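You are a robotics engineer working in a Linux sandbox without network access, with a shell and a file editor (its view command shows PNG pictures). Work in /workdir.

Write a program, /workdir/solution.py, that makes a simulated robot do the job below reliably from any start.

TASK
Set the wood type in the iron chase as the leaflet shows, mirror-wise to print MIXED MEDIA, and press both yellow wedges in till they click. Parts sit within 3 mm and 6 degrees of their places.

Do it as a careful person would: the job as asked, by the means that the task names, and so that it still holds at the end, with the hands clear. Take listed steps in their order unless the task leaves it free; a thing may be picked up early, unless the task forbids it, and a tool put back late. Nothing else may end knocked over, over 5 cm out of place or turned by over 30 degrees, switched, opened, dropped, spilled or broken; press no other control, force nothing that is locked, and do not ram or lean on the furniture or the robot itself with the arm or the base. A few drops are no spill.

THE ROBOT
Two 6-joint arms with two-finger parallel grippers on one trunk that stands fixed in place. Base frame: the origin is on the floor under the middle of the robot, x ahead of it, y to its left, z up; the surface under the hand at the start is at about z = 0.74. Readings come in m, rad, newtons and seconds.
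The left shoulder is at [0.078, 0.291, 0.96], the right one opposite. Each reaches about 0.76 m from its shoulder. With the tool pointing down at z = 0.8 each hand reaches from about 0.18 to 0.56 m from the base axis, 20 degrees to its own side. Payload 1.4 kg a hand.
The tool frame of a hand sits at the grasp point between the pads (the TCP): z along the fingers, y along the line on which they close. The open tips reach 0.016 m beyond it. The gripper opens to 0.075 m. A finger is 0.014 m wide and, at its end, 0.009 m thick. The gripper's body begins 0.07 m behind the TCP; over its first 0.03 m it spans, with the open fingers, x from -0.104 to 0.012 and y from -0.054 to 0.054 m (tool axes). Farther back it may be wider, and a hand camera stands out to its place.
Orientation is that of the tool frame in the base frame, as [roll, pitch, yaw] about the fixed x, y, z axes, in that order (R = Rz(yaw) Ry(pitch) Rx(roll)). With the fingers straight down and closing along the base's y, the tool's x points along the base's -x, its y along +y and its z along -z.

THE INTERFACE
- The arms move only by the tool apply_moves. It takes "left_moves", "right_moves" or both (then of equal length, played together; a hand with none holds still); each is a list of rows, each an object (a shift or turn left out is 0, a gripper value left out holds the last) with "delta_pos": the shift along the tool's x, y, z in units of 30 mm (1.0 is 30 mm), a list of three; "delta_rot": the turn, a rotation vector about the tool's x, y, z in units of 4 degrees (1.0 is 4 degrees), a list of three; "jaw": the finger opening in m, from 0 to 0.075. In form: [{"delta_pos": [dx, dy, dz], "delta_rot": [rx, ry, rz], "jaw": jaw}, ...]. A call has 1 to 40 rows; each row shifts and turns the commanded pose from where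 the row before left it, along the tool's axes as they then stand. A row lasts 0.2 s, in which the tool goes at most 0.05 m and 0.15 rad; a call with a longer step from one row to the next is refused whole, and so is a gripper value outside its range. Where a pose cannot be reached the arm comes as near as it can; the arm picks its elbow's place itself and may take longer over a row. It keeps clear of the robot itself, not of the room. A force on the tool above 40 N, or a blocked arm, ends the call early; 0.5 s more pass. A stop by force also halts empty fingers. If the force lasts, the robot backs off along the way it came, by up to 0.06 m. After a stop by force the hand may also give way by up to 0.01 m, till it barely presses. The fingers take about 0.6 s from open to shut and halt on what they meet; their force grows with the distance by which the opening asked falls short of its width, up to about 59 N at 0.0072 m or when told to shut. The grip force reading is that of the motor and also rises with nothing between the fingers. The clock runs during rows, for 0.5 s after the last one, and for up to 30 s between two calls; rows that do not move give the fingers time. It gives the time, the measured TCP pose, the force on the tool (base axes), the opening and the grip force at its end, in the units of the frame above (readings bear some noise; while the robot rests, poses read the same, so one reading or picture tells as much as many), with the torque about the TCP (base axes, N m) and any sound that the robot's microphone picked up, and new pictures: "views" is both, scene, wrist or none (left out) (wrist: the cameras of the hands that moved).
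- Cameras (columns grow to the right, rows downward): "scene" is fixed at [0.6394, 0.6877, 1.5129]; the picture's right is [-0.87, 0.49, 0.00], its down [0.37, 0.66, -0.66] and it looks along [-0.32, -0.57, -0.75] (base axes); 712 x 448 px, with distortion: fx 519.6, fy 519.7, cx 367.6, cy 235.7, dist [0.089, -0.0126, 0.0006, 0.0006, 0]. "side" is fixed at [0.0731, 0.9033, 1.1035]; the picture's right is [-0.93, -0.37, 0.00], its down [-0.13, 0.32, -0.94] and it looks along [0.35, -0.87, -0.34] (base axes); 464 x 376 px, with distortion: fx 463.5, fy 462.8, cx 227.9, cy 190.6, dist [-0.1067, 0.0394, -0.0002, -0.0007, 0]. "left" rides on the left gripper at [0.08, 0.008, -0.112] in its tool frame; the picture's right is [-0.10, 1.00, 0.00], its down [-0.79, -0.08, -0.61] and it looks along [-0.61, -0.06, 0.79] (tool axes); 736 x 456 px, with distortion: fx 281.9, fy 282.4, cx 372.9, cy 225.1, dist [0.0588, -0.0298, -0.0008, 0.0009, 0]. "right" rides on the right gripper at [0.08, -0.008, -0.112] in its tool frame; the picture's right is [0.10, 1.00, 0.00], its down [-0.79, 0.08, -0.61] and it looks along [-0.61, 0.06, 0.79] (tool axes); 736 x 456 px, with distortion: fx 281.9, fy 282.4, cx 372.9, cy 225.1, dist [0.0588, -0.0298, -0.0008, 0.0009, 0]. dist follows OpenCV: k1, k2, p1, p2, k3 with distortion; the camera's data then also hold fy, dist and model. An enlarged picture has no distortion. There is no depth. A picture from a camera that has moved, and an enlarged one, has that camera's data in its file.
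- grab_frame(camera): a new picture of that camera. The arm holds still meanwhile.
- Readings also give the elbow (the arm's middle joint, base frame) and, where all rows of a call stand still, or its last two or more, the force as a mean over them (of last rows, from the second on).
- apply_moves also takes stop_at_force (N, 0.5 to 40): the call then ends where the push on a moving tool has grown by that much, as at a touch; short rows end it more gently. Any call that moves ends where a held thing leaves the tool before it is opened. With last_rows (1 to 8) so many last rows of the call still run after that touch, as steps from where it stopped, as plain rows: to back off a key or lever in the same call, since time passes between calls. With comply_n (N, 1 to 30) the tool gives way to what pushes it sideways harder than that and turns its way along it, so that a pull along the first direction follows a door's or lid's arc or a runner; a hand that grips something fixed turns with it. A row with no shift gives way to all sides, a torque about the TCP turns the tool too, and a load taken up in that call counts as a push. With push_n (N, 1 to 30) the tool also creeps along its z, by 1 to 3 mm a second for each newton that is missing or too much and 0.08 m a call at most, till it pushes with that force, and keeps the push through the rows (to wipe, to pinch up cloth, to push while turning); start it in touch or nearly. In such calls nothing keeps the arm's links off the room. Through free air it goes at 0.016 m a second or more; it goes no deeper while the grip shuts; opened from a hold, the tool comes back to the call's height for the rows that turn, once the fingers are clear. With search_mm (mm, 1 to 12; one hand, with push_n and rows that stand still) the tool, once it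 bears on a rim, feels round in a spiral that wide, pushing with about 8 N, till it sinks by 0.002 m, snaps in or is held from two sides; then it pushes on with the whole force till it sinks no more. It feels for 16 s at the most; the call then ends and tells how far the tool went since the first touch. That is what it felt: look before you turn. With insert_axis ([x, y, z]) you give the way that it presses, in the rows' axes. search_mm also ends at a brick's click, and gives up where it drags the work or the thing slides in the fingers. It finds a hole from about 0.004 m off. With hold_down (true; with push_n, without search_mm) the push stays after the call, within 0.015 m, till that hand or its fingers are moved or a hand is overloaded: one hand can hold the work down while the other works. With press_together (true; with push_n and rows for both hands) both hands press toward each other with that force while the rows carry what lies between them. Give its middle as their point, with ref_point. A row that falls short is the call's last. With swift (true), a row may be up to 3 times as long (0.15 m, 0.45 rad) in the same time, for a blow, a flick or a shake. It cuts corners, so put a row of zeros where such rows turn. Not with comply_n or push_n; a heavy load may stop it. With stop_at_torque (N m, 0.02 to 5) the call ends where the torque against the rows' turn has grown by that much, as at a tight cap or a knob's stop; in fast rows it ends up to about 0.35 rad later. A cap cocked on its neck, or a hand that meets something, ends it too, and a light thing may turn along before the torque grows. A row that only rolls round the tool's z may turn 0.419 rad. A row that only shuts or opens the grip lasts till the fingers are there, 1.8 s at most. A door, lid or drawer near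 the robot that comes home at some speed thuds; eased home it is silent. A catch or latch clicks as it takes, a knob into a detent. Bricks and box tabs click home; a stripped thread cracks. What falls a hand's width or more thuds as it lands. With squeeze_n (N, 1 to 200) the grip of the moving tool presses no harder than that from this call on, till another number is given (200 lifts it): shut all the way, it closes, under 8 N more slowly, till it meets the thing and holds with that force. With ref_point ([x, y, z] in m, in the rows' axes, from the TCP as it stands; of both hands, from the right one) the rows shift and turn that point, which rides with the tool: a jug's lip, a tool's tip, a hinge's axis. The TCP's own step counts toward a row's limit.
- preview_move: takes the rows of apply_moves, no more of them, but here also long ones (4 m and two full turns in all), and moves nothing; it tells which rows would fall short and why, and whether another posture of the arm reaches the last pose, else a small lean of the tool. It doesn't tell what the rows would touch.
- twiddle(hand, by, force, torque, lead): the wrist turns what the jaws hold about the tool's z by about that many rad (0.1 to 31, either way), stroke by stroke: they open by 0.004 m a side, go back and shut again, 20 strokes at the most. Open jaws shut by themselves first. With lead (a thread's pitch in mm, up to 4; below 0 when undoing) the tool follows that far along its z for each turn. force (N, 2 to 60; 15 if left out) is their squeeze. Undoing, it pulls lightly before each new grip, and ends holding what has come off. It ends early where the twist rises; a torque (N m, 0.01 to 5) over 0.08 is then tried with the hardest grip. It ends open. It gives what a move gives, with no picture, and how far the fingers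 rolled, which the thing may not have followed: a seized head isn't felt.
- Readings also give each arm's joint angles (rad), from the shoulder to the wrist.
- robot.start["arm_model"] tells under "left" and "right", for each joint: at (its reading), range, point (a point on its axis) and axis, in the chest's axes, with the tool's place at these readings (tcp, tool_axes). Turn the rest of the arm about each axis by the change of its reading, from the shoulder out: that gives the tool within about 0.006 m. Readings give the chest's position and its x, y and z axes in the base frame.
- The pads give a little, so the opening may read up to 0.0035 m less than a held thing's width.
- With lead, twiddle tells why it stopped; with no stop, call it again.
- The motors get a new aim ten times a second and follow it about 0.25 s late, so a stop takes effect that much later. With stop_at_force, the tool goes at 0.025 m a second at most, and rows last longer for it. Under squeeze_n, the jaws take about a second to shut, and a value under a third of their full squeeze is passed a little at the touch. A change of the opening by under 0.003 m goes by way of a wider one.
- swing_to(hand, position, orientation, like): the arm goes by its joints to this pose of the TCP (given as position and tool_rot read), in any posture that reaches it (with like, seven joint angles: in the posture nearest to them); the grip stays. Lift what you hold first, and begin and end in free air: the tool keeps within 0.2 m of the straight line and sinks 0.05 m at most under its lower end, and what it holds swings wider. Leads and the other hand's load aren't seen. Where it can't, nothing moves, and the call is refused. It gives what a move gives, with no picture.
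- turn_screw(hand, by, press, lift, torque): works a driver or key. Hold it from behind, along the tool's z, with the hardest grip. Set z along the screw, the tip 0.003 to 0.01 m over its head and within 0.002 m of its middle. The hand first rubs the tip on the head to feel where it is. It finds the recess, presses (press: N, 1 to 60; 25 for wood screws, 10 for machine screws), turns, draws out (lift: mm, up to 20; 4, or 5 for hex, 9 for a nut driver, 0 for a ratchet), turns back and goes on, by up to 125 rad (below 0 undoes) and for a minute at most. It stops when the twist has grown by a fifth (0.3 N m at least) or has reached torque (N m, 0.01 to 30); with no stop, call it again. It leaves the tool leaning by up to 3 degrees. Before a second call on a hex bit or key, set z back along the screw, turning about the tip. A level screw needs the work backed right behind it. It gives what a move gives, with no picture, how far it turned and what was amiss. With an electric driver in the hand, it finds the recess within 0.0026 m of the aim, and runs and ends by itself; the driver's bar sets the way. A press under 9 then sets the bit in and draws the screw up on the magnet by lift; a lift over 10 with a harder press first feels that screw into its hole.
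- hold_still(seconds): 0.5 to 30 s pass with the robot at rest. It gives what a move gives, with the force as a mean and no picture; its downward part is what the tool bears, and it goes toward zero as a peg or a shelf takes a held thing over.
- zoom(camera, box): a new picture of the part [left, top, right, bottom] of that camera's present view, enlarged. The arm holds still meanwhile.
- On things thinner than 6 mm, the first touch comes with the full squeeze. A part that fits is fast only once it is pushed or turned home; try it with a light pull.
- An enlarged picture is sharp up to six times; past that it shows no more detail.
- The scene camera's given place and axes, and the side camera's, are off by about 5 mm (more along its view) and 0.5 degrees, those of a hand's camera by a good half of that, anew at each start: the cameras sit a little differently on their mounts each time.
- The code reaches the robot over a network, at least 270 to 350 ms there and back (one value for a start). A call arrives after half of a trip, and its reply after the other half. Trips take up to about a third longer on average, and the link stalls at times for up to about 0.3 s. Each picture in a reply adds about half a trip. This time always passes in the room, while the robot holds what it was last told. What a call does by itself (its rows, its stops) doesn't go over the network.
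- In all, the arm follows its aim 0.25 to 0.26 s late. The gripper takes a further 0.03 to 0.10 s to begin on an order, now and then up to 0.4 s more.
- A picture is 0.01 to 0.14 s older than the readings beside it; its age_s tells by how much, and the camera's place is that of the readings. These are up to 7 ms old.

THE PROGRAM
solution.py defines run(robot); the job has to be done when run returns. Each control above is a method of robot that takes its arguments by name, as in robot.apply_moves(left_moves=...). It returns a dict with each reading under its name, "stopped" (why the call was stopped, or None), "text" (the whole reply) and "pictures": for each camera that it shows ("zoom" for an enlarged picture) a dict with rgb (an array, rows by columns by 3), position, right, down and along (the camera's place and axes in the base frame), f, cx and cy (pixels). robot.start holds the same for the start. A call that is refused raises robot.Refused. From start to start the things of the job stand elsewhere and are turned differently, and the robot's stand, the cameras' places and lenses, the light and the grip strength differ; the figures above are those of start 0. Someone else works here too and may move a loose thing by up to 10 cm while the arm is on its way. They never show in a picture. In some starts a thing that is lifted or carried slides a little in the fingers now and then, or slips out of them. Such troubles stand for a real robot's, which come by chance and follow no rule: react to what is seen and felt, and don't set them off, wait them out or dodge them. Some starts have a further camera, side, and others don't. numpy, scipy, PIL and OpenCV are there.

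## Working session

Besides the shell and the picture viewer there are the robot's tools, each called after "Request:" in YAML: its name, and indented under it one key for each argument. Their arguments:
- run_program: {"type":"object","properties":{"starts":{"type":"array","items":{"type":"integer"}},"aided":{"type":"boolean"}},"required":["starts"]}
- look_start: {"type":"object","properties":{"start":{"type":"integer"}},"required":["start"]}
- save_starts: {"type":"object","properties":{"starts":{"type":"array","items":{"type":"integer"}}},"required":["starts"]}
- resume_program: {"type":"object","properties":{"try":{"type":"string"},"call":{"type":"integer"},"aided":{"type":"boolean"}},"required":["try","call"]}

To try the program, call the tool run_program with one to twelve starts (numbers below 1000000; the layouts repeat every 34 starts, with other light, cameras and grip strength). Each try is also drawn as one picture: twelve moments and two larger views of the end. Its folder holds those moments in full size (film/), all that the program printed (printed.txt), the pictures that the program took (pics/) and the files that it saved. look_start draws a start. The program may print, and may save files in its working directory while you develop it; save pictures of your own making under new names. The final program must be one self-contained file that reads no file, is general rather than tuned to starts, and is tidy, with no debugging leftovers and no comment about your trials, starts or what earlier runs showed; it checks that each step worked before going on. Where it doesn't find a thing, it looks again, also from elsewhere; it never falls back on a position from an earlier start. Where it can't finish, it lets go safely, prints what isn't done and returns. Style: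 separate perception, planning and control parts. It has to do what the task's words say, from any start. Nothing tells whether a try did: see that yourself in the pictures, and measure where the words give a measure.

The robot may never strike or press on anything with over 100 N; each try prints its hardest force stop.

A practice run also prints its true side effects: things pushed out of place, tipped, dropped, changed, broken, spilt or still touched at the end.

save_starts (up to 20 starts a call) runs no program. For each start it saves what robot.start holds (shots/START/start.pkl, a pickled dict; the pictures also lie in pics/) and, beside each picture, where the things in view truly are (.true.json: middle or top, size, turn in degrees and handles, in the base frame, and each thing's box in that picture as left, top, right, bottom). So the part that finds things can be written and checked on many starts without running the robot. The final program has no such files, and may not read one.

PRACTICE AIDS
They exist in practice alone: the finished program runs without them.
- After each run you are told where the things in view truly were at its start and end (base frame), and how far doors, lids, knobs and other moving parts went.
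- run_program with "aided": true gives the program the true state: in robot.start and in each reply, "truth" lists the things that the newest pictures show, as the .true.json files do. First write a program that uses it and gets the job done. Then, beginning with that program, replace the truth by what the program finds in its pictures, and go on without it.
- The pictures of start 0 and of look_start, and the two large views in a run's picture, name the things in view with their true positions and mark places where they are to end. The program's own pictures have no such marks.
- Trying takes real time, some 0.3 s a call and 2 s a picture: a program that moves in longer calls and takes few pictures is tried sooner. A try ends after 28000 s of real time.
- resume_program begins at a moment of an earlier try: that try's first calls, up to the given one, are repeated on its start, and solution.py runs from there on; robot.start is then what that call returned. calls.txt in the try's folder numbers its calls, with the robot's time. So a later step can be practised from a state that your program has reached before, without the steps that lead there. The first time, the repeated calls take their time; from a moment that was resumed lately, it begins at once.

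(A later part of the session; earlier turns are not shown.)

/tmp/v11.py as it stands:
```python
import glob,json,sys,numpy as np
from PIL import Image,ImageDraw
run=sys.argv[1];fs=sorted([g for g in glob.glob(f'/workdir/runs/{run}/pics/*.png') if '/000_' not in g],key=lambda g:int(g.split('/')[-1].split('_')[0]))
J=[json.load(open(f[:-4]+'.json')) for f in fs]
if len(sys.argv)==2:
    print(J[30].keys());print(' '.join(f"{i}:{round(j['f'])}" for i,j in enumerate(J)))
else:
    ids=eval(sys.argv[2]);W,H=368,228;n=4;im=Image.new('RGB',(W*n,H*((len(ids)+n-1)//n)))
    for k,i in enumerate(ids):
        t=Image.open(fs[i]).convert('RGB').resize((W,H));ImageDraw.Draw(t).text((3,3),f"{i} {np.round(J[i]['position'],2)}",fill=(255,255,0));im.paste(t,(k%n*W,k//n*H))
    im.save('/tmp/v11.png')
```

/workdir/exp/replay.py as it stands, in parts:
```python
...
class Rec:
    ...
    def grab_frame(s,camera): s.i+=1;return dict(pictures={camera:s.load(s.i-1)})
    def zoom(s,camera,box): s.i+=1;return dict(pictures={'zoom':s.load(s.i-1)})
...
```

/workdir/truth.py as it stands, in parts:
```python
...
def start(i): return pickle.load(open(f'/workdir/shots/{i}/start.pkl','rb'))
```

```bash
cd /workdir; ls runs/068_start3820/pics/*.png | wc -l; python3 /tmp/v11.py 068_start3820 | tail -1; cat src/i_job.py
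```

```text
208
0:282 1:532 2:541 3:282 4:532 5:541 6:282 7:532 8:541 9:282 10:532 11:541 12:352 13:352 14:460 15:460 16:460 17:460 18:460 19:460 20:460 21:460 22:460 23:460 24:460 25:460 26:460 27:460 28:460 29:460 30:460 31:460 32:460 33:460 34:460 35:460 36:460 37:460 38:460 39:460 40:460 41:460 42:460 43:460 44:460 45:460 46:460 47:460 48:460 49:460 50:460 51:460 52:460 53:460 54:460 55:460 56:460 57:460 58:460 59:460 60:460 61:460 62:460 63:352 64:352 65:352 66:352 67:352 68:352 69:352 70:352 71:352 72:460 73:460 74:460 75:460 76:460 77:460 78:460 79:460 80:460 81:460 82:460 83:460 84:460 85:460 86:460 87:460 88:460 89:460 90:460 91:460 92:460 93:460 94:460 95:460 96:460 97:460 98:460 99:460 100:460 101:460 102:460 103:460 104:460 105:460 106:460 107:460 108:460 109:460 110:460 111:460 112:460 113:460 114:460 115:460 116:460 117:460 118:460 119:460 120:460 121:460 122:460 123:460 124:460 125:460 126:460 127:460 128:460 129:460 130:460 131:460 132:460 133:460 134:460 135:460 136:460 137:460 138:460 139:460 140:460 141:460 142:460 143:460 144:460 145:460 146:460 147:460 148:460 149:460 150:460 151:460 152:460 153:460 154:460 155:460 156:460 157:460 158:460 159:460 160:460 161:460 162:460 163:460 164:460 165:460 166:460 167:460 168:460 169:460 170:460 171:460 172:460 173:460 174:460 175:460 176:460 177:460 178:460 179:460 180:460 181:460 182:460 183:460 184:460 185:460 186:460 187:460 188:460 189:460 190:460 191:460 192:460 193:460 194:460 195:460 196:460 197:460 198:460 199:352 200:352 201:460 202:460 203:460


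# ======================================================================================
# Control: the job
# ======================================================================================

SURVEY = ((0.27, 0.40, 0.99, 5), (0.30, 0.10, 0.98, -10), (0.36, 0.22, 0.95, -25), (0.30, 0.0, 0.95, -30))
TILES, WIDE_VIEW = ([20, 0, 400, 236], [336, 0, 716, 236]), [70, 0, 666, 369]
YAWS = (0.0, 60 * DEG, -60 * DEG)
SQUEEZE, LET_GO = 9 * MM, 14 * MM
PATIENCE = 30


def survey_pose(side, number):
    x, y, z, yaw = SURVEY[number]
    return upright(x, SIDES[side] * y, z, SIDES[side] * yaw * DEG)


def view_for(kind):
    return WIDE_VIEW if kind is BAR else CLOSE_UP


@dataclass
class Load:
    """A part in a hand: the width held, the part's pose in the tool's frame, the tool's pose at taking,
    and whether the part has slid so far that it hangs by its figure."""
    arm: Arm
    part: Part
    width: float
    hold: np.ndarray
    origin: np.ndarray
    hangs: bool = False

    def tool_for(self, frame):
        return frame @ inverse(self.hold)

    def grip(self):
        return Grip(inverse(self.hold), self.width, self.width + LET_GO)

    def lift(self):
        """How much higher a deeply gripped part must go in for the fingertips to pass over the rim and the bar."""
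        depth = self.part.kind.size[2] - apply(inverse(self.hold), hand_points(0)[:-FAR_POINTS])[:, 2].min()
        return np.clip(depth - 9.5 * MM, 0, 3 * MM) * (self.part.kind is not BAR)

    def points(self):
        """Points of the part in the tool's frame, lowered by as much as it may droop."""
        points = apply(self.hold, self.part.kind.points())
        return points + 0.2 * np.abs(points[:, :1]) * Z


class Typesetter:
    def __init__(self, robot):
        self.arms = [Arm(robot, side) for side in SIDES]
        self.world, self.load, self.clicked = None, None, set()
        self.last_seen, self.sought_in_vain, self.yaws = np.array([0.4, 0.0]), Counter(), itertools.cycle(YAWS)

    # ---- getting about ----

    def make_way_for(self, arm):
        for other in self.arms:
            if other is not arm:
                self.park(other)

    def park(self, arm):
        if arm.miss(survey_pose(arm.side, 0)) > 0.04:
            self.travel(arm, survey_pose(arm.side, 0))

    def travel(self, arm, tool, jaw=None):
        points, load = hand_points(max(arm.gap, jaw or 0)), self.load
        if load:
            points = np.vstack([points, load.points()])
        boxes = self.world.obstacles(load and load.part)
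        for _ in range(3):
            arm.follow(route(arm, arm.tool(), tool, points, self.world, boxes), jaw=jaw)
            self.feel_load()
            if arm.miss(tool) < 15 * MM:
                return
            self.rise(arm, 20 * MM)
        raise Setback("the arm does not get where it should")

    def rise(self, arm, height=HOVER, way=Z):
        """Lifts the tool; an arm that would come to its full stretch draws back as it does so."""
        tool = pose(height * way) @ arm.tool()
        lacking = max(5 * MM - solve(arm.side, tool)[1], 0)
        arm.follow([drawn_back(arm, tool, lacking, 0)], 3 * GENTLE, touching=True)

    # ---- looking ----

    def survey(self):
        """Calibrates both arms on the chase, from afar and then from close by, and takes stock of the table."""
        shots, sightings = [], []
        for arm in self.arms:
            arm.follow([survey_pose(arm.side, 0)])
        for arm in self.arms:
            for number in range(len(SURVEY)):
                if number < 2 or not any(seen.side == arm.side for seen in sightings):
                    arm.follow([survey_pose(arm.side, number)])
                    pictures = [arm.look(box) for box in (None, *TILES)]
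                    shots.append((arm, arm.read_joints(), pictures))
                    sightings += arm.sighting(find_chase(pictures[0], EVERYWHERE))
            arm.follow([survey_pose(arm.side, 0)])
        if not sightings:
            raise Stuck("the chase is nowhere to be seen")
        self.adjust(shots, sightings)
        for arm in self.arms:
            found = plan_poke(self.world, [arm], [25 * MM * Z], [], (0, 180))
            if found:
                with suppress(Setback):
                    self.make_way_for(arm)
                    self.travel(arm, self.world.chase @ shift(z=50 * MM) @ found[1])
                    sightings += 3 * arm.sighting(self.world.fit_chase(arm.look(WIDE_VIEW), radius=20 * MM))
        self.adjust(shots, sightings)
        for _, _, (_, *tiles) in shots:
            for picture in tiles:
                self.world.scan(picture)

    def adjust(self, shots, sightings):
        """Sets the arms' offsets by the sightings, and builds the world anew from the (arm, joints, pictures) shots."""
        offsets, frame = calibrate(sightings)
        for arm, joints, pictures in shots:
            arm.offsets = offsets[arm.side]
            for picture in pictures:
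                picture.camera = forward(arm.side, joints + arm.offsets) @ arm.mount
        self.world = World(Table([pictures[0] for _, _, pictures in shots]), frame)

    def look_at(self, point, yaw=0.0, box=CLOSE_UP):
        """A picture of the table around the point, or None if no arm can take one."""
        found = viewpoint(self.world, self.arms, point, yaw)
        if not found:
            return None
        arm, tool = found
        self.make_way_for(arm)
        self.travel(arm, tool, WIDEST)
        return arm.look(box)

    def examine(self, point, yaw=0.0):
        picture = self.look_at(point[:2], yaw)
        if picture:
            self.world.observe(picture)

    def search(self, needed):
        """Looks over the table for the missing parts.

        While the needed kind is not found, it looks from other sides and takes no loose part as known.
        """
        world = self.world
        for yaw in YAWS:
            for point in lookouts(world.table, self.last_seen):
                picture = world.missing() and self.look_at(point, yaw)
                if picture:
                    world.observe(picture)
                    world.scan_fallen(picture)
            if needed not in world.missing() or world.loose(needed):
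                self.sought_in_vain = world.missing()
                return
            for part in world.loose():
                world.forget(part)
        raise Stuck(f"no {needed.name} is to be seen")

    def find_chase_again(self, arm, picture):
        """Tracks the chase in the picture, or else from higher up."""
        held = self.load and self.load.part
        if not self.world.track_chase(picture, held):
            self.rise(arm, 0.06)
            if held:
                held.frame = arm.tool() @ self.load.hold
            if not any(self.world.track_chase(arm.look(box), held) for box in (WIDE_VIEW, None)):
                raise Setback("the chase is not where it was")

    def confirm(self, arm, part, afresh=False):
        """Measures a part from close by, if it is in view; afresh, also its neighbours and its kind."""
        world, picture = self.world, arm.look(view_for(part.kind))
        self.last_seen, part.quality = part.middle()[:2], 0.0
        if world.beside_chase(part.middle()) < 0.04:
            world.track_chase(picture)
        if afresh:
            world.review_around(picture, part)
            if not world.recognise(picture, part):
                raise Surprise(f"what seemed a {part.kind.name} is something else")
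        if world.share_in_view(picture, part) > IN_VIEW and not world.review(picture, [part]):
            world.forget(part)
            world.scan(picture)
            raise Surprise(f"the {part.kind.name} is not where it was")

    def proofread(self):
        """Looks over both halves of the chase, and once more at each part that is then in doubt."""
        for x in (0.045, -0.045):
            self.examine(apply(self.world.chase, (x, 0, 0)))
        for part in self.world.inside():
            if not part.quality:
                self.examine(part.middle())

    # ---- holding ----

    def feel_load(self):
        """Notices by the fingers' opening when the part in the hand has been lost, or nearly so."""
        load = self.load
        narrowing = load.width - load.arm.gap if load else 0.0
        if narrowing > SQUEEZE - 1.5 * MM:
            self.last_seen, self.load = load.arm.tool()[:2, 3], None
            self.world.forget(load.part)
            load.arm.set_jaw(load.width + LET_GO)
            self.rise(load.arm, 25 * MM)
            raise Surprise(f"the {load.part.kind.name} has slipped from the fingers")
        if narrowing > 5.5 * MM and not load.hangs:
            load.hangs = True
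            raise Surprise(f"the {load.part.kind.name} has slid to the fingertips")

    def see_load(self):
        """Measures how the part sits in the fingers, and gives the picture."""
        load = self.load
        picture = load.arm.look(view_for(load.part.kind))
        fit = fit_held(picture, load.part.kind, load.arm.tool(), load.hold, self.world.blockers(load.part))
        if fit.score > 0.55:
            load.hold = inverse(load.arm.tool()) @ fit.frame
        load.part.frame = load.arm.tool() @ load.hold
        return picture

    def take(self, plan):
        arm, part, grip, expected = plan.arm, plan.part, plan.grip, plan.part.frame
        self.make_way_for(arm)
        self.travel(arm, raised(part.frame @ grip.tool, HOVER), grip.opening)
        self.confirm(arm, part, afresh=True)
        moved = part.kind.apart(part.frame, expected)
        if moved > 18 * MM or np.isinf(taking_costs(arm, part, [grip], self.world, 1.3)[0]):
            raise Surprise(f"the {part.kind.name} lies otherwise than thought")
        try:
            self.close_on(arm, part, grip)
        except Setback:
            arm.set_jaw(grip.opening)
            self.rise(arm)
            part.quality = 0.0
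            self.examine(part.middle())
            raise
        hold = squared_up(inverse(arm.tool()) @ part.frame, part.kind)
        self.load, part.place = Load(arm, part, grip.width, hold, arm.tool()), None
        self.rise(arm, CARRY)
        self.feel_load()
        self.see_load()

    def close_on(self, arm, part, grip):
        """Brings the fingers around a part and shuts them; with a slant, the lower one may rest on the mat."""
        arm.settle(raised(part.frame @ grip.tool, 16 * MM + grip.dip), 4 * MM)
        fit = self.world.measure(arm.look(view_for(part.kind)), part)
        expected, part.frame = part.frame, fit.frame if fit.is_fair() else part.frame
        if part.kind.apart(part.frame, expected) > 10 * MM or (fit.score < 0.4 and fit.share > 0.6):
            raise Surprise(f"the {part.kind.name} lies otherwise than thought")
        tool = part.frame @ grip.tool
        arm.settle(raised(tool, 1.5 * grip.dip), 2 * MM, GENTLE)
        if grip.dip:
            arm.follow([raised(tool, -2 * MM)], GENTLE, touching=True)
        height = arm.tool()[2, 3] - tool[2, 3]
        if arm.miss(raised(tool, height)) > 5 * MM or not -5 * MM < height < 4 * MM + grip.dip:
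            raise Setback(f"the fingers do not get around the {part.kind.name}")
        if abs(arm.set_jaw(grip.width - SQUEEZE, pressing=grip.dip > 0) - grip.width + 1.5 * MM) > 3 * MM:
            raise Setback(f"the fingers have missed the {part.kind.name}")

    def let_go(self):
        """Opens the fingers and draws them up along their pads."""
        load, tool = self.load, self.load.arm.tool()
        load.part.frame, load.part.quality, self.load = tool @ load.hold, 0.0, None
        self.last_seen = load.part.middle()[:2]
        load.arm.set_jaw(load.width + LET_GO)
        self.rise(load.arm, HOVER, unit(Z - tool[2, 1] * tool[:3, 1]))

    def put_down(self, spot):
        load, part = self.load, self.load.part
        self.travel(load.arm, raised(load.tool_for(spot), CARRY))
        self.see_load()
        load.arm.follow([raised(load.tool_for(spot), 12 * MM)], 2 * GENTLE)
        load.arm.follow([raised(load.tool_for(spot), -5 * MM)], GENTLE, touching=True)
        self.feel_load()
        self.let_go()
        stance = part.frame @ part.stance()[0]
        part.frame = raised(levelled(stance), MAT_TOP - stance[2, 3]) @ inverse(part.stance()[0])
        self.confirm(load.arm, part)

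    def unload(self):
        """Puts the part in the hand down on a free spot nearby, or else where it came from."""
        load = self.load
        self.see_load()
        spot = nearest_spot(self.world, load.arm, load.part, load.grip())
        self.put_down(load.origin @ load.hold if spot is None else spot)

    def line_up(self, entry, planned):
        """Brings the part in the hand over its place, by sight."""
        load, world = self.load, self.world
        for _ in range(4):
            self.find_chase_again(load.arm, self.see_load())
            if mismatch(load.grip().tool, planned.tool) > 5 * MM and np.isinf(
                    setting_costs(load.arm, entry, [load.grip()], world, load.part, 1.3)[0]):
                raise Surprise(f"the {load.part.kind.name} has shifted in the fingers")
            tool = load.tool_for(world.chase @ way_in(world, entry, load.lift())[0])
            seen_from = load.arm.miss(tool)
            if seen_from > 30 * MM:
                self.travel(load.arm, raised(tool, 12 * MM))
            elif seen_from > 2 * MM:
                load.arm.settle(tool, 2 * MM)
            self.feel_load()
            if seen_from < 20 * MM and load.arm.miss(tool) < 3.5 * MM:
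                return
        raise Setback(f"the {load.part.kind.name} cannot be lined up with its place")

    def set_in(self, entry, planned):
        """Sets the part in the hand in its place; if it rides up on what it should bear on, once more and lower."""
        load, world, place, clicks, dive = self.load, self.world, entry.place, self.load.arm.clicks, 0.0

        def tools():
            return [load.tool_for(world.chase @ frame) for frame in way_in(world, entry, load.lift() - dive)]

        self.travel(load.arm, raised(tools()[0], 12 * MM))
        for _ in range(2):
            self.line_up(entry, planned)
            load.arm.follow(tools()[1:], GENTLE, touching=True)
            self.feel_load()
            world.track_chase(self.see_load(), load.part)
            if place.kind is WEDGE and load.arm.clicks > clicks:
                self.clicked.add(place)
            if place in self.clicked or world.is_seated(load.part, place, 8.5 * MM):
                break
            load.arm.follow([raised(load.arm.tool(), 15 * MM), tools()[0]], 2 * GENTLE, touching=True)
            along, across = world.offset(load.part, place)[:2, 3]
            dive = 3 * MM * (max(along, entry.across(across)) > 2 * MM)
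        else:
            raise Setback(f"the {load.part.kind.name} does not go in")
        self.let_go()
        load.part.place = place
        self.inspect(load.arm, load.part)

    def inspect(self, arm, part):
        """Checks that a part which has just been handled sits in its place, and the type around it too."""
        place, picture = part.place, arm.look(view_for(part.kind))
        self.find_chase_again(arm, picture)
        part.quality = 0.0
        self.world.review_type(picture)
        if not self.world.holder(place):
            raise Setback(f"the {part.kind.name} does not sit right")

    # ---- pushing ----

    def poise(self, points, boxes):
        """Brings shut fingertips over the first of some points of the chase; gives the arm and a tool pose for each."""
        found = plan_poke(self.world, self.arms, points, boxes)
        if not found:
            raise Stuck("no hand reaches into the chase")
        arm, way = found
        over = shift(*points[0][:2], 42 * MM) @ way
        self.make_way_for(arm)
        self.travel(arm, raised(self.world.chase @ over, 20 * MM), 0.0)
        if arm.gap > 3 * MM and arm.set_jaw(0.0) > 3 * MM:
            raise Stuck("the fingers do not shut")
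        for _ in range(2):
            self.find_chase_again(arm, arm.look(WIDE_VIEW))
            arm.settle(self.world.chase @ over, 2 * MM)
        return arm, [self.world.chase @ pose(point) @ way for point in points]

    def push_bar(self, bar):
        """Pushes the bar up against the far row."""
        lying = inverse(self.world.chase) @ bar.frame
        start = (lying[1, 3] - BAR.size[1] / 2 - BED_HALF[1]) / 2
        points = [np.array([0, y, BED_FLOOR + 5 * MM]) for y in (start, bar.place.frame[1, 3] - 17 * MM)]
        arm, (down, near) = self.poise(points, self.world.obstacles(bar))
        arm.follow([down, pose(self.world.chase[:3, 1] * 14 * MM) @ near], GENTLE, touching=True)
        arm.follow([down, raised(down, 0.055)], 2 * GENTLE, touching=True)
        arm.set_jaw(WIDEST)
        bar.frame = self.world.chase @ bar.place.frame
        self.inspect(arm, bar)

    def shunt(self, bar):
        """Pushes the bar lengthwise where it lies too near the chase to be gripped."""
        world = self.world
        arm, (down, on) = self.poise(way_to_shunt(world, bar), world.obstacles(bar))
        arm.follow([down, on], GENTLE, touching=True)
        self.rise(arm, 0.055)
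        self.last_seen = (bar.middle() + on[:3, 3] - down[:3, 3])[:2]
        world.forget(bar)
        world.failed_grips[BAR].clear()
        self.examine(self.last_seen)

    def press(self, wedge):
        """Presses a wedge down, harder and harder, until it clicks."""
        top = apply(inverse(self.world.chase) @ wedge.frame, WEDGE.size * Z) - 1.5 * MM * X
        arm, (touch,) = self.poise([top], chase_boxes(self.world.chase))
        clicks = arm.clicks
        for depth in (12, 22, 35, 50):
            if arm.clicks == clicks:
                arm.follow([raised(touch, -depth * MM)], GENTLE, touching=True)
        arm.follow([raised(touch, HOVER)], 3 * GENTLE, touching=True)
        if arm.clicks > clicks:
            self.clicked.add(wedge.place)
        arm.set_jaw(WIDEST)
        self.inspect(arm, wedge)

    # ---- the whole job ----

    def is_done(self, place):
        part = self.world and self.world.holder(place)
        if part and place.kind is BAR:
            beside = sum(other.row == "near" and bool(self.world.holder(other)) for other in PLACES)
            return beside > 2 or self.world.bar_gap(part) < (4 if beside else 2) * MM
        return bool(part) and (place.kind is not WEDGE or place in self.clicked)

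    def due(self, places):
        """Those of the places that are not done, but for any in a row that is already locked."""
        locked = [place.row for place in self.clicked]
        return [place for place in places if not self.is_done(place) and place.row not in locked]

    def advance(self, place):
        """One step toward getting a place done."""
        world, part = self.world, self.world.holder(place)
        if part:
            return self.push_bar(part) if place.kind is BAR else self.press(part)
        world.drop_doubles()
        if world.missing() - self.sought_in_vain or not world.loose(place.kind):
            return self.search(place.kind)
        plan = plan_move(world, self.arms, place)
        if place is BAR_PLACE and (plan is None or world.failed_grips[BAR]) and world.hugs_chase(*world.loose(BAR)):
            return self.shunt(*world.loose(BAR))
        if plan is None:
            for part in world.loose(place.kind):
                world.forget(part)
                self.examine(part.middle(), next(self.yaws))
            raise Setback(f"no grip is found for the {place.kind.name}")
        try:
            self.take(plan)
            if plan.spot is not None:
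                return self.put_down(plan.spot)
            self.set_in(plan.entry, plan.grip)
        except Setback as setback:
            world.failed_grips[plan.part.kind].append((plan.grip.tool, setback.blame))
            raise
        world.failed_grips[place.kind].clear()

    def complete(self, places):
        """Works at the places, in their order, until a last look finds them all done."""
        most, patience = 0, PATIENCE
        while patience:
            due = self.due(places)
            try:
                if self.load:
                    self.unload()
                elif due:
                    self.advance(due[0])
                else:
                    self.proofread()
                    if not self.due(places):
                        return
            except Setback as setback:
                print(f"Setback: {setback}.")
            done = sum(map(self.is_done, places))
            most, patience = (done, PATIENCE) if done > most else (most, patience - 1)
        raise Stuck("the work makes no headway")

    def withdraw(self):
        """Empties the hands and takes them away from the work."""
        for _ in range(3):
            with suppress(Setback):
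                if self.load:
                    self.unload()
        for arm in self.arms if self.world else []:
            with suppress(Setback):
                self.park(arm)

    def work(self):
        try:
            self.survey()
            self.complete([place for place in PLACES if place.kind is not WEDGE])
            self.complete(PLACES)
        except (Setback, Stuck) as reason:
            print(f"Stopped, since {reason}.")
        self.withdraw()
        undone = [f"{place.kind.name} ({place.row} row)" for place in PLACES if not self.is_done(place)]
        print(f"Not done: {', '.join(undone)}." if undone else "The type is set and both wedges have clicked.")


def run(robot):
    Typesetter(robot).work()
```

```bash
cd /workdir; python3 /tmp/v11.py 068_start3820 "range(132,156)"; cp /tmp/v11.png /tmp/a1.png; python3 /tmp/v11.py 068_start3820 "range(156,180)"; cp /tmp/v11.png /tmp/a2.png; python3 /tmp/v11.py 068_start3820 "range(180,204)"; cp /tmp/v11.png /tmp/a3.png
```

```text
(no output)
```

View /tmp/a1.png

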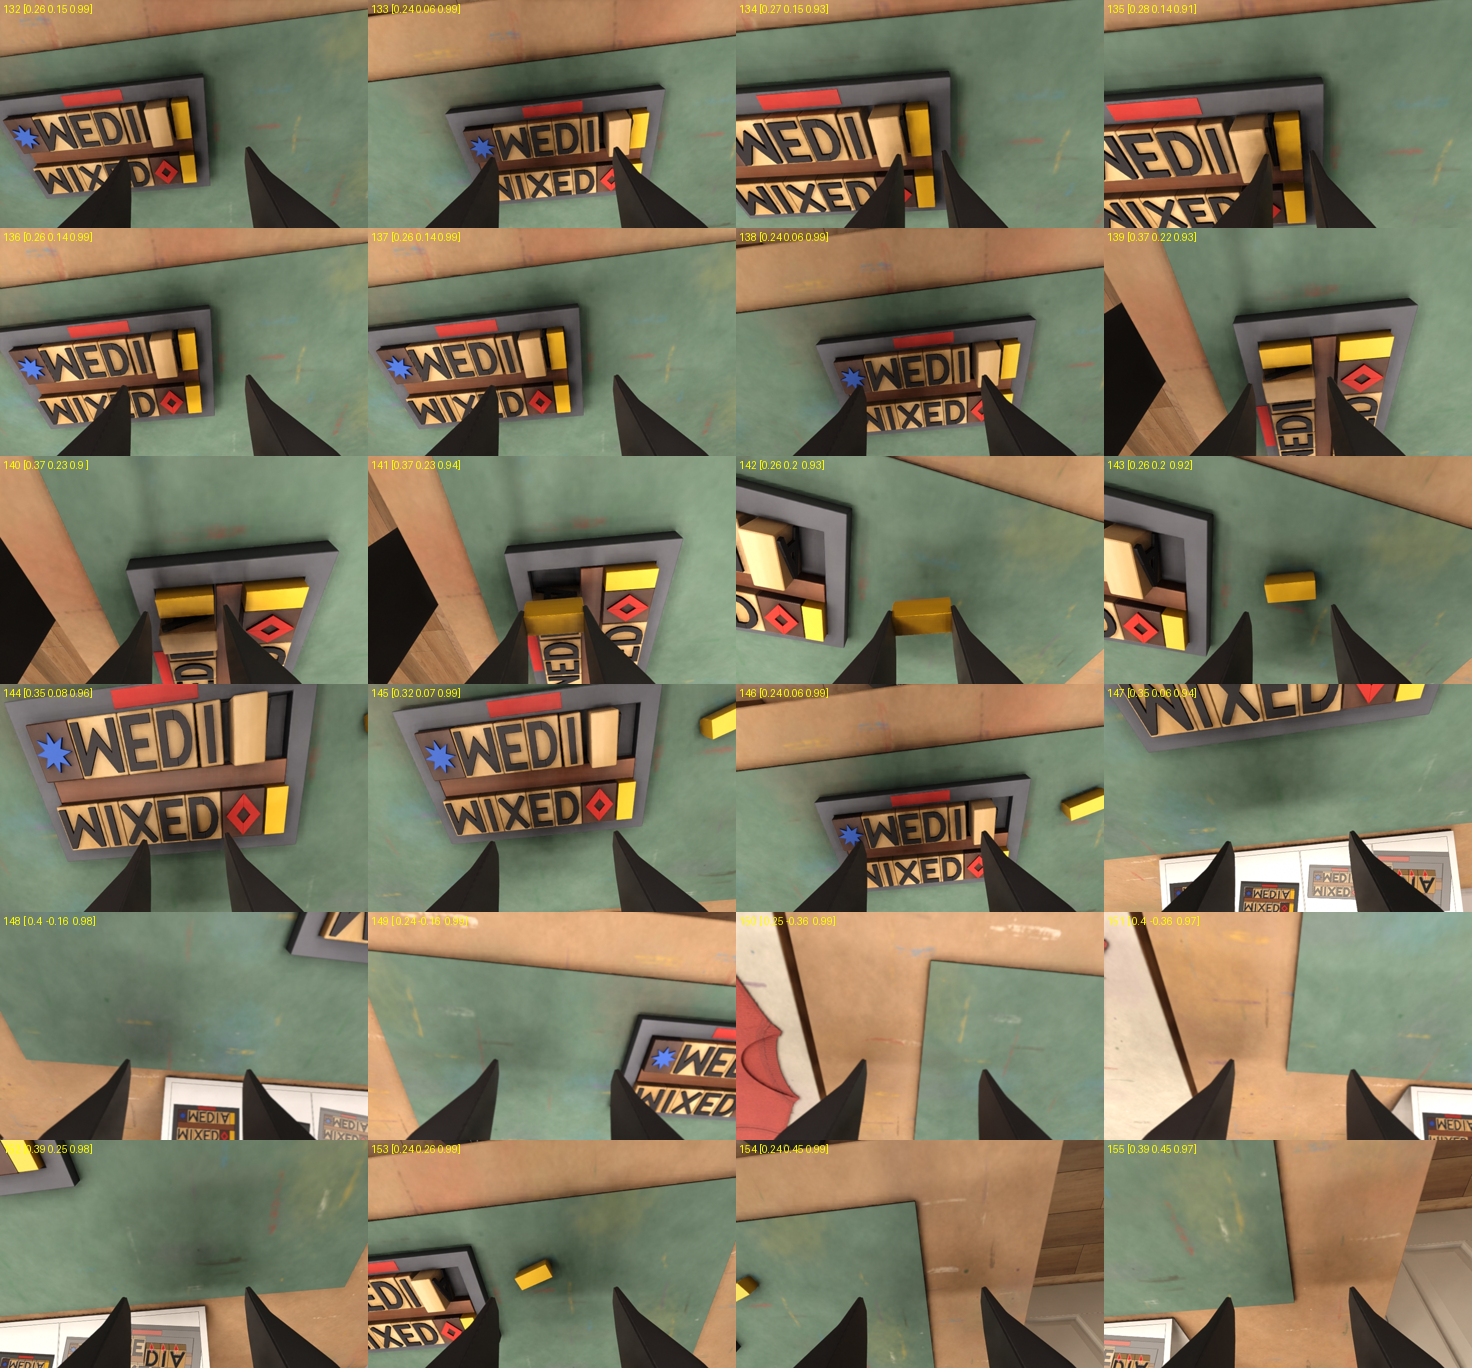

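View /tmp/a2.png

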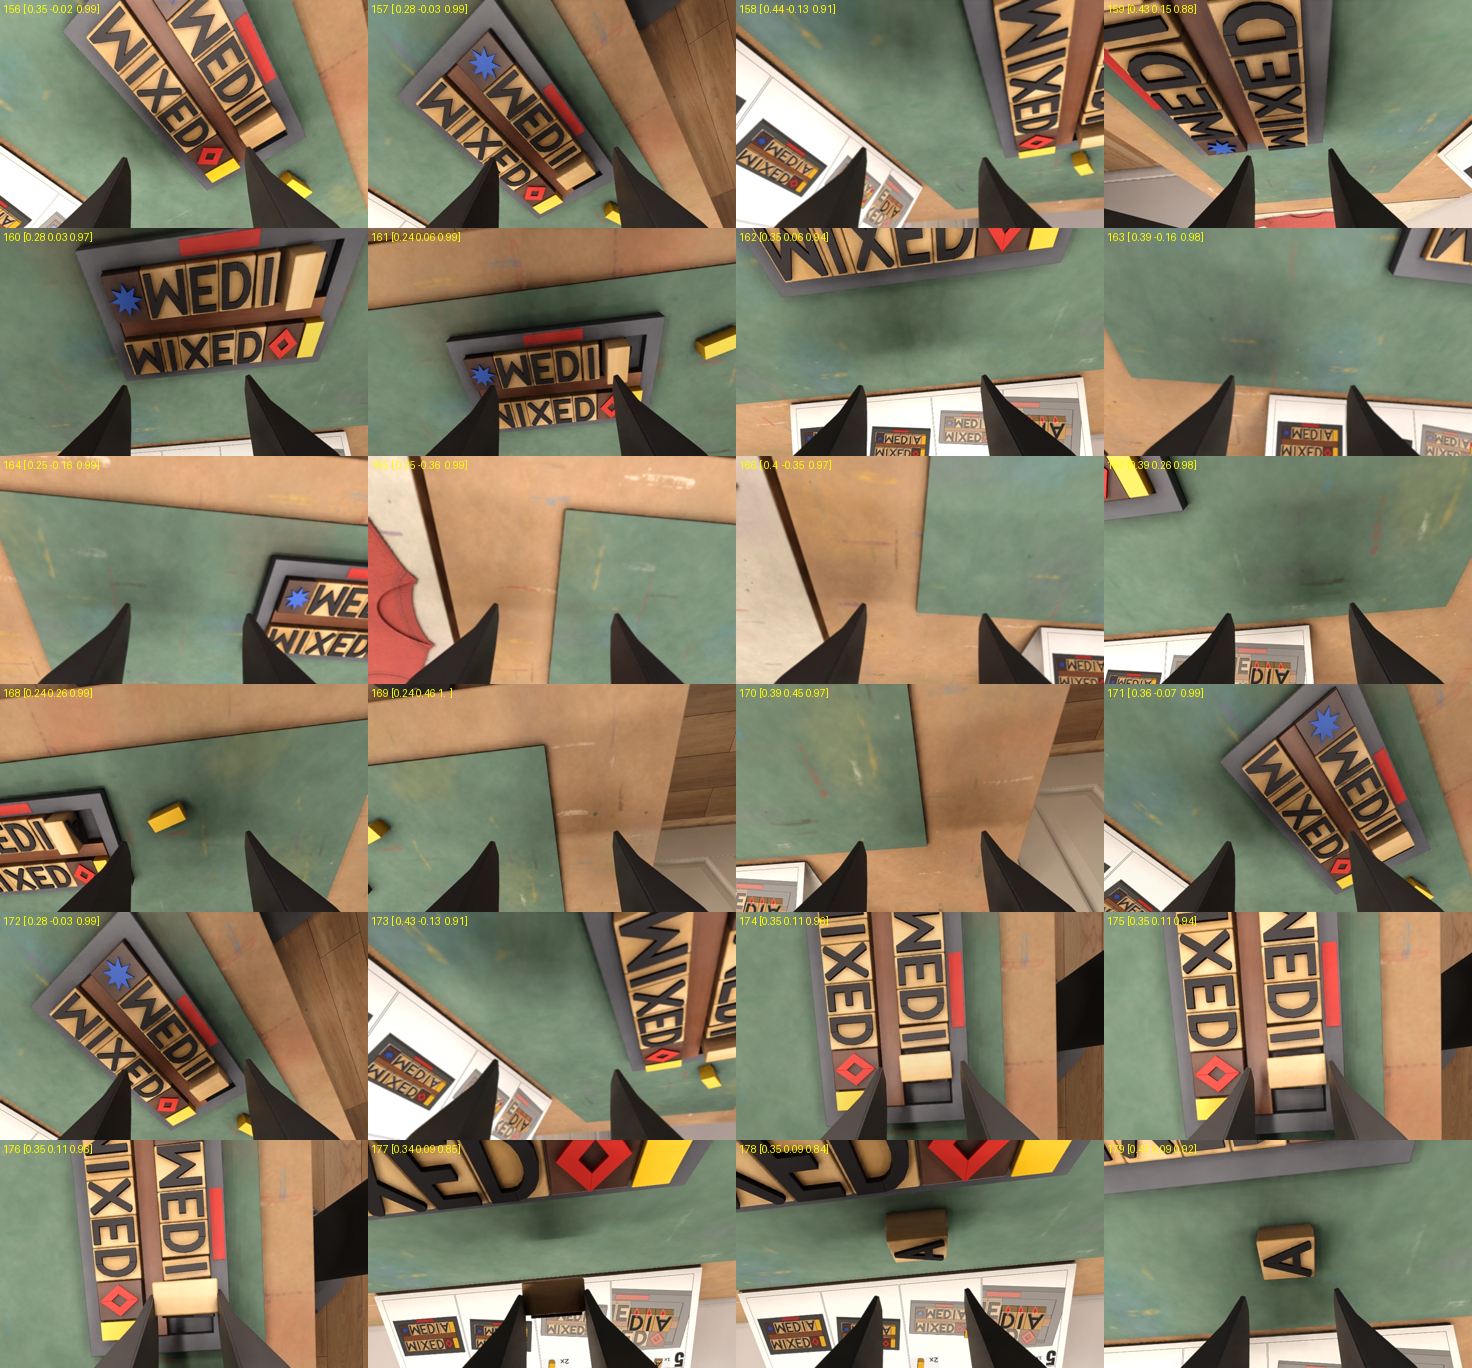

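View /tmp/a3.png

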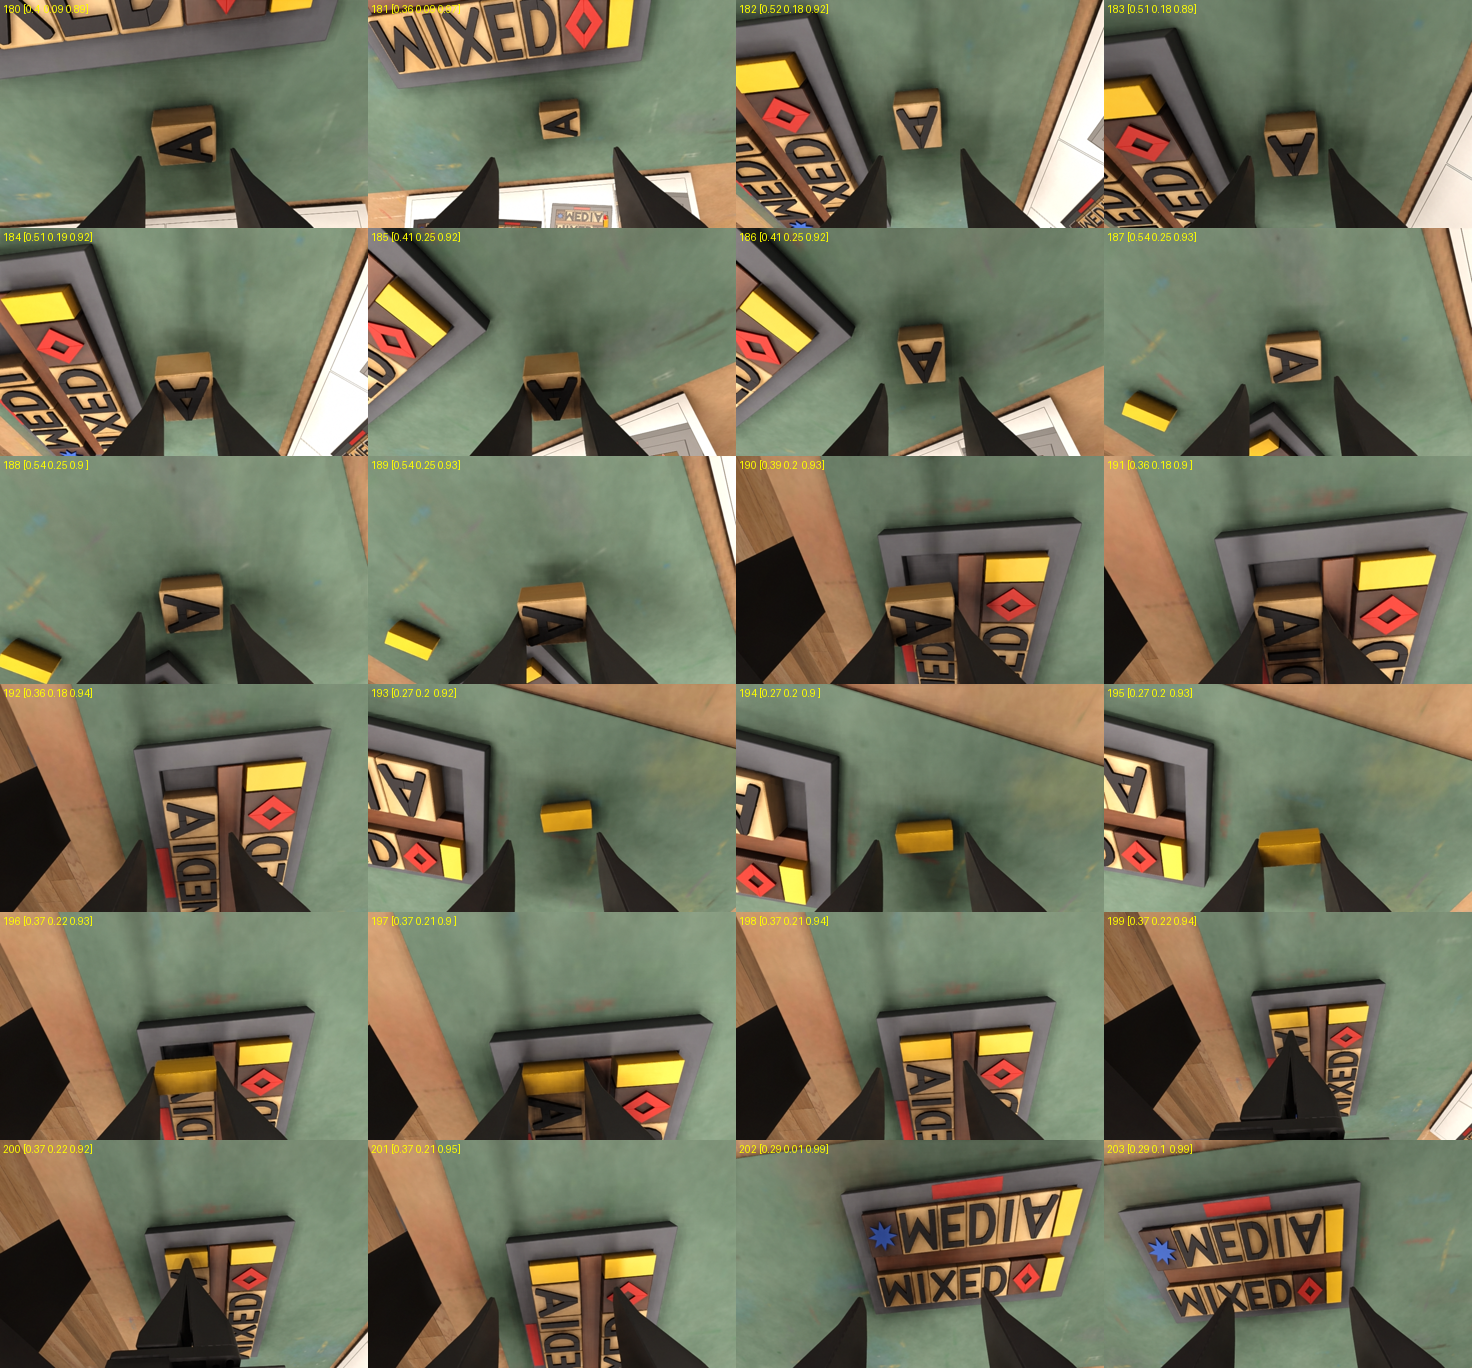

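```bash
cd /workdir; python3 /tmp/v11.py 068_start3820 "range(108,132)"; cp /tmp/v11.png /tmp/a1.png; grep -n "def way_in" -A42 solution.py
```

```text
1564:def way_in(world, entry, lift=0.0):
1565-    """Poses of a part in the chase's frame: above its place, entered, and then feeling its way home.
1566-
1567-    The part goes in a little off the corner, with the edge that leads held low where its lane is
1568-    tight, slides up against wall and neighbour, levels out and settles on the floor.  A wedge
1569-    first closes its row up from above the rim.  All but the last pose lie higher by the lift.
1570-    """
1571-    place, side = entry.place, -1 if entry.near_edge_leads else 1
1572-    width, depth, _ = place.kind.size
1573-    level, back = place.frame, -7 - min(world.lag(place) / MM, 8)
1574-    tilted = level @ about((0, side * depth / 2, 0), turn(X, -side * 10 * DEG))
1575-    if place.kind is BAR:
1576-        level = shift(y=-17 * MM) @ level
1577-        tilted = level @ about((width / 2, 0, 0), turn(Y, 4 * DEG))
1578-        steps = [(-8, 0, 28, tilted), (-8, 0, 3, tilted), (7, 0, 3, tilted), (7, 0, 2, level), (4, 0, -4, level)]
1579-    elif place.kind is WEDGE:
1580-        steps = [(back, -1, 29, level), (back, -1, 15, level), (8, -2, 15, level), (-1, -9, 14, tilted),
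1581-                 (-1, -9, 6, tilted), (-1, 5, 5, tilted), (-1, 4, 4, level), (-1, -1, -5, level)]
1582-    elif lane_is_tight(world, place):
1583-        steps = [(back, -6, 29, tilted), (back, -6, 5, tilted), (back + 1, 5, 5, tilted), (-4, 4, 6, level),
1584-                 (11, -1, 6, level), (11, -2, -4, level)]
1585-    else:
1586-        steps = [(back, -7, 29, level), (back, -7, 4, level), (-2, 3, 4, level), (11, 4, 5, level), (11, 6, -3, level)]
1587-    return [shift(x * MM, entry.across(y * MM), z * MM + lift * (z > 0)) @ frame @ entry.flip
1588-            for x, y, z, frame in steps]
1589-
1590-
1591-def way_to_shunt(world, bar):
1592-    """From where to where, in the chase's frame, fingertips push the bar for one end to stand clear of the chase."""
1593-    into = inverse(world.chase)
1594-    middle = apply(into, bar.middle()) * (1, 1.03, 0) + 6 * MM * Z
1595-    along = unit((into @ bar.frame)[:3, 0] * (1, 1, 0))
1596-    along *= np.sign(along @ (4 * middle + (into @ world.table.mat)[:3, 3] - 0.03 * into[:3, 0]))
1597-    behind = middle - (BAR.size[0] / 2 + 15 * MM) * along
1598-    return [behind, behind + (75 * MM - middle @ along) * along]
1599-
1600-
1601-def setting_costs(arm, entry, grips, world, but, slack=0.0):
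1602-    """The cost of setting a part in its place with each grip.
1603-
1604-    A hand pitched far forward costs extra, since its camera then sees the chase too flatly, and so
1605-    does a leading near edge, which pushes away from the corner that the type is set into.
1606-    """
```

View /tmp/a1.png

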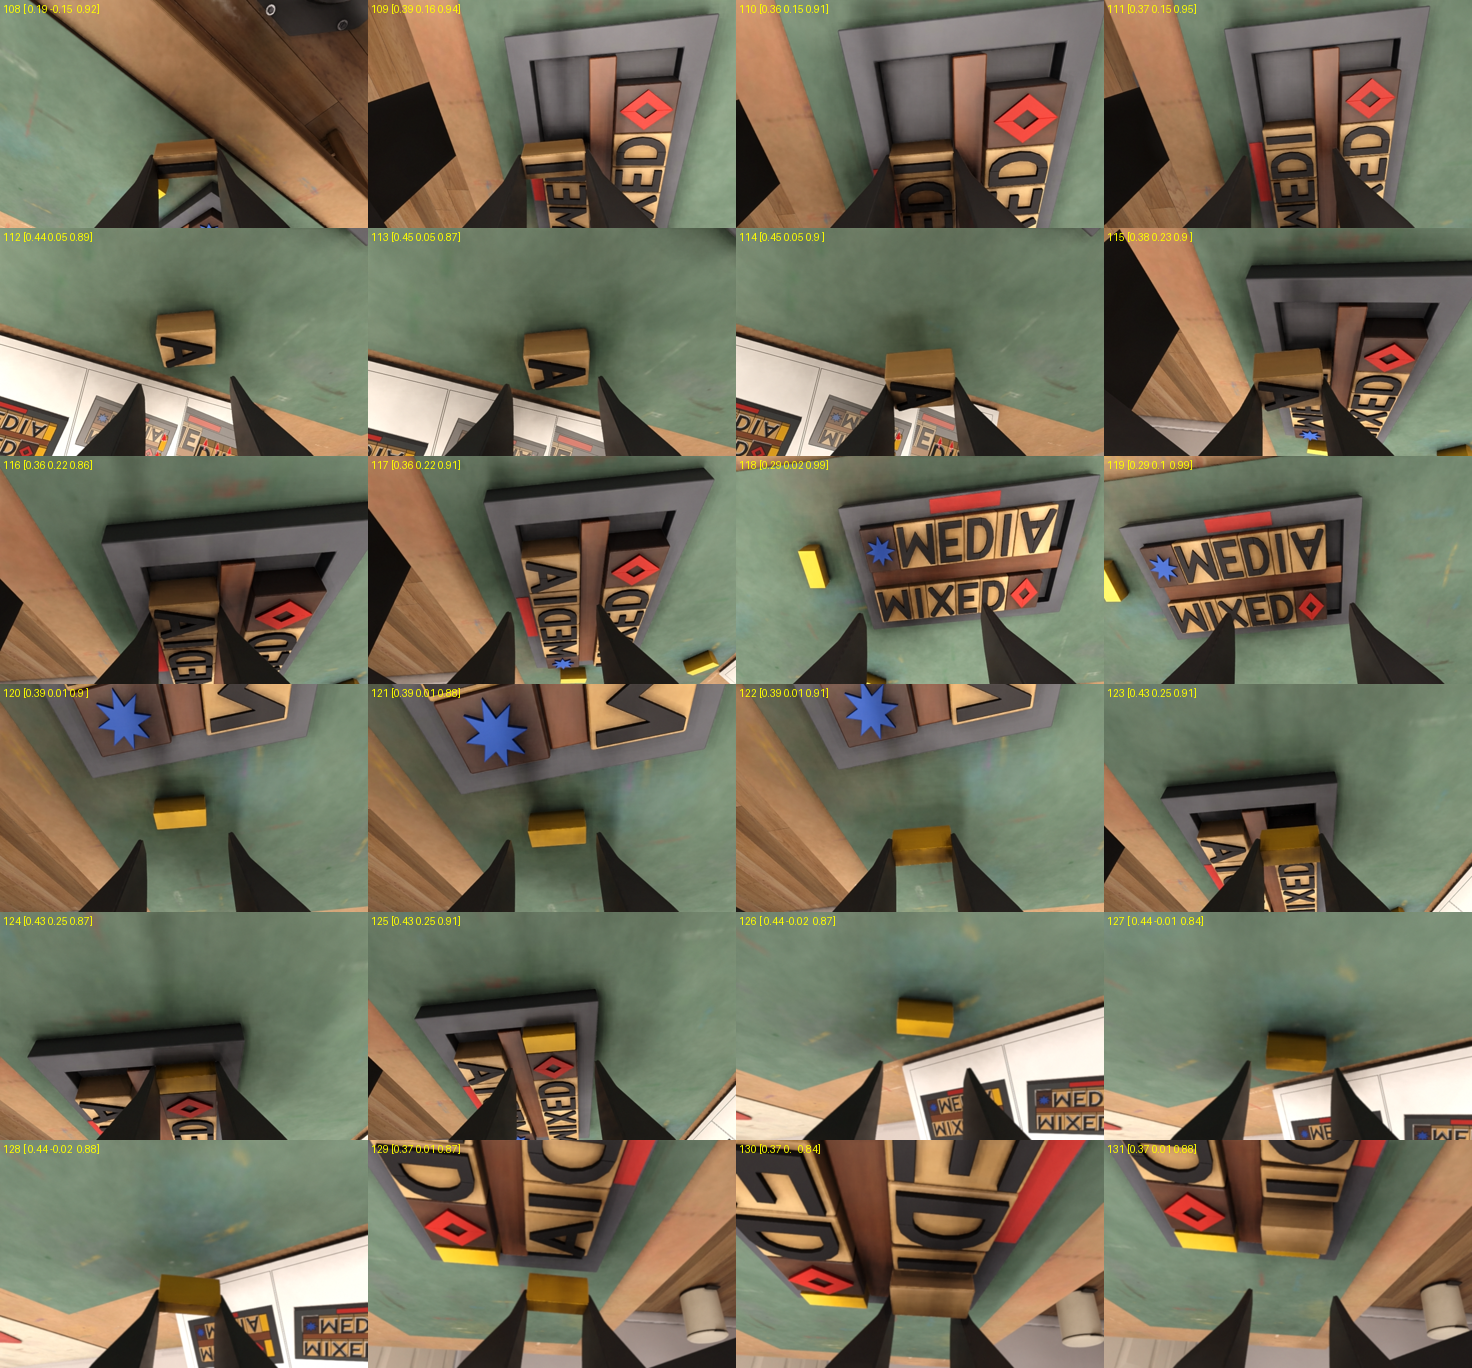

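```bash
cd /workdir; cat /tmp/probe.py; grep -n "clicks" solution.py; grep -n "^WEDGE\|^BAR \|^BAR=\|BED_FLOOR *=\|BED_FLOOR,\|MAT_TOP *=" solution.py; tail -5 runs/068_start3820/calls.txt; ls runs/068_start3820/pics | sed -n '255,270p'; cat runs/068_start3820/pics/$(ls runs/068_start3820/pics | sed -n '259p') | head -50
```

```text
def run(robot):
    print([l for l in robot.start["text"].splitlines() if l.startswith(("left_pos", "left_tool", "left_cont", "stops", "time"))], robot.start["stopped"])
    for camera in ("scene", "side", "left"):
        try:
            robot.grab_frame(camera=camera)
        except robot.Refused as e:
            print(e)
1840:    """An arm with its gripper and camera; clicks counts those heard during its calls."""
1844:        self.robot, self.clicks = robot, 0
1863:        self.clicks += any(sound in str(reply.get("heard")) for sound in ("snap", "click"))
2262:        load, world, place, clicks, dive = self.load, self.world, entry.place, self.load.arm.clicks, 0.0
2273:            if place.kind is WEDGE and load.arm.clicks > clicks:
2337:        """Presses a wedge down, harder and harder, until it clicks."""
2340:        clicks = arm.clicks
2342:            if arm.clicks == clicks:
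2345:        if arm.clicks > clicks:
295:WEDGE, BAR, CHASE = wedge(), spacing_bar(), chase()
298:BED_HALF, BED_FLOOR, RED_MARK = np.array([94.4, 50.1]) * MM, 5 * MM, shift(y=-58.15 * MM)
1026:        return self.chase[2, 3] + np.array([BED_FLOOR, CHASE.size[2], 28 * MM])
572 1408.7 s apply_moves
573 1409.0 s zoom
574 1412.0 s apply_moves
575 1412.3 s zoom
576 1416.3 s apply_moves
388_zoom.json
388_zoom.png
393_zoom.json
393_zoom.png
396_zoom.json
396_zoom.png
399_zoom.json
399_zoom.png
401_zoom.json
401_zoom.png
406_zoom.json
406_zoom.png
409_zoom.json
409_zoom.png
415_zoom.json
415_zoom.png
{"position": [0.428, 0.2507, 0.907], "right": [0.9935, -0.1127, 0.0101], "down": [-0.0769, -0.6078, 0.7904], "along": [-0.0828, -0.7862, -0.6125], "f": 459.7, "cx": 373.2, "cy": 356.9, "age_s": 0.047}
```

```bash
cd /workdir; ls; ls exp; awk '$4=="zoom"||$4=="grab_frame"{n++; if(n>=121&&n<=134) print n-1, $0}' runs/068_start3820/calls.txt; sed -n '335,372p' runs/068_start3820/calls.txt
```

```text
build.py
exp
pics
runs
shots
solution.py
src
start0
truth.py
an.py
arm1.py
cal.py
cal_blocks.py
cal_chase.py
cal_chase2.py
cal_fing.py
cal_fing2.py
chase_fits.pkl
check.py
dev.py
drop.py
dry.py
errmodel.py
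hang.py
hang2.py
kin.py
lg.sh
lib.py
mirror.py
mk_press.py
mock.py
mont.py
mounts.pkl
moved.py
rec.py
replay.py
show.py
slides.py
sub.py
t0.py
t_plan.py
x1.py
x_press.py
120 337 748.1 s zoom
121 339 751.0 s zoom
122 345 760.0 s zoom
123 347 763.9 s zoom
124 351 783.6 s zoom
125 354 787.3 s zoom
126 357 796.7 s zoom
127 359 799.2 s zoom
128 364 806.3 s zoom
129 366 812.3 s zoom
130 372 835.1 s zoom
131 375 838.9 s zoom
132 378 847.5 s zoom
133 380 866.4 s zoom
335 740.8 s zoom
336 747.7 s apply_moves
337 748.1 s zoom
338 750.6 s apply_moves
339 751.0 s zoom
340 753.0 s apply_moves
341 754.5 s apply_moves
342 755.7 s apply_moves
343 757.7 s apply_moves
344 759.5 s apply_moves
345 760.0 s zoom
346 763.5 s apply_moves
347 763.9 s zoom
348 765.6 s apply_moves
349 774.5 s apply_moves
350 783.2 s apply_moves
351 783.6 s zoom
352 785.3 s apply_moves
353 787.0 s apply_moves
354 787.3 s zoom
355 792.4 s apply_moves
356 796.4 s apply_moves
357 796.7 s zoom
358 798.9 s apply_moves
359 799.2 s zoom
360 801.1 s apply_moves
361 802.6 s apply_moves
362 804.0 s apply_moves
363 805.9 s apply_moves
364 806.3 s zoom
365 811.9 s apply_moves
366 812.3 s zoom
367 813.9 s apply_moves
368 815.1 s apply_moves
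369 824.0 s apply_moves
370 832.9 s apply_moves
371 834.7 s apply_moves
372 835.1 s zoom
```

```bash
cd /workdir; cat > solution.py <<'EOF'
def run(robot):
    print(robot.start["text"][:1500])
    for camera in ("scene", "side", "left", "right"):
        try:
            reply = robot.grab_frame(camera=camera)
            for thing in reply.get("truth", []):
                if any(word in str(thing) for word in ("wedge", "letter a", "chase")):
                    print(camera, thing)
        except robot.Refused as e:
            print(e)
    robot.zoom(camera="scene", box=[300, 180, 480, 330])
EOF
```

```text
(no output)
```

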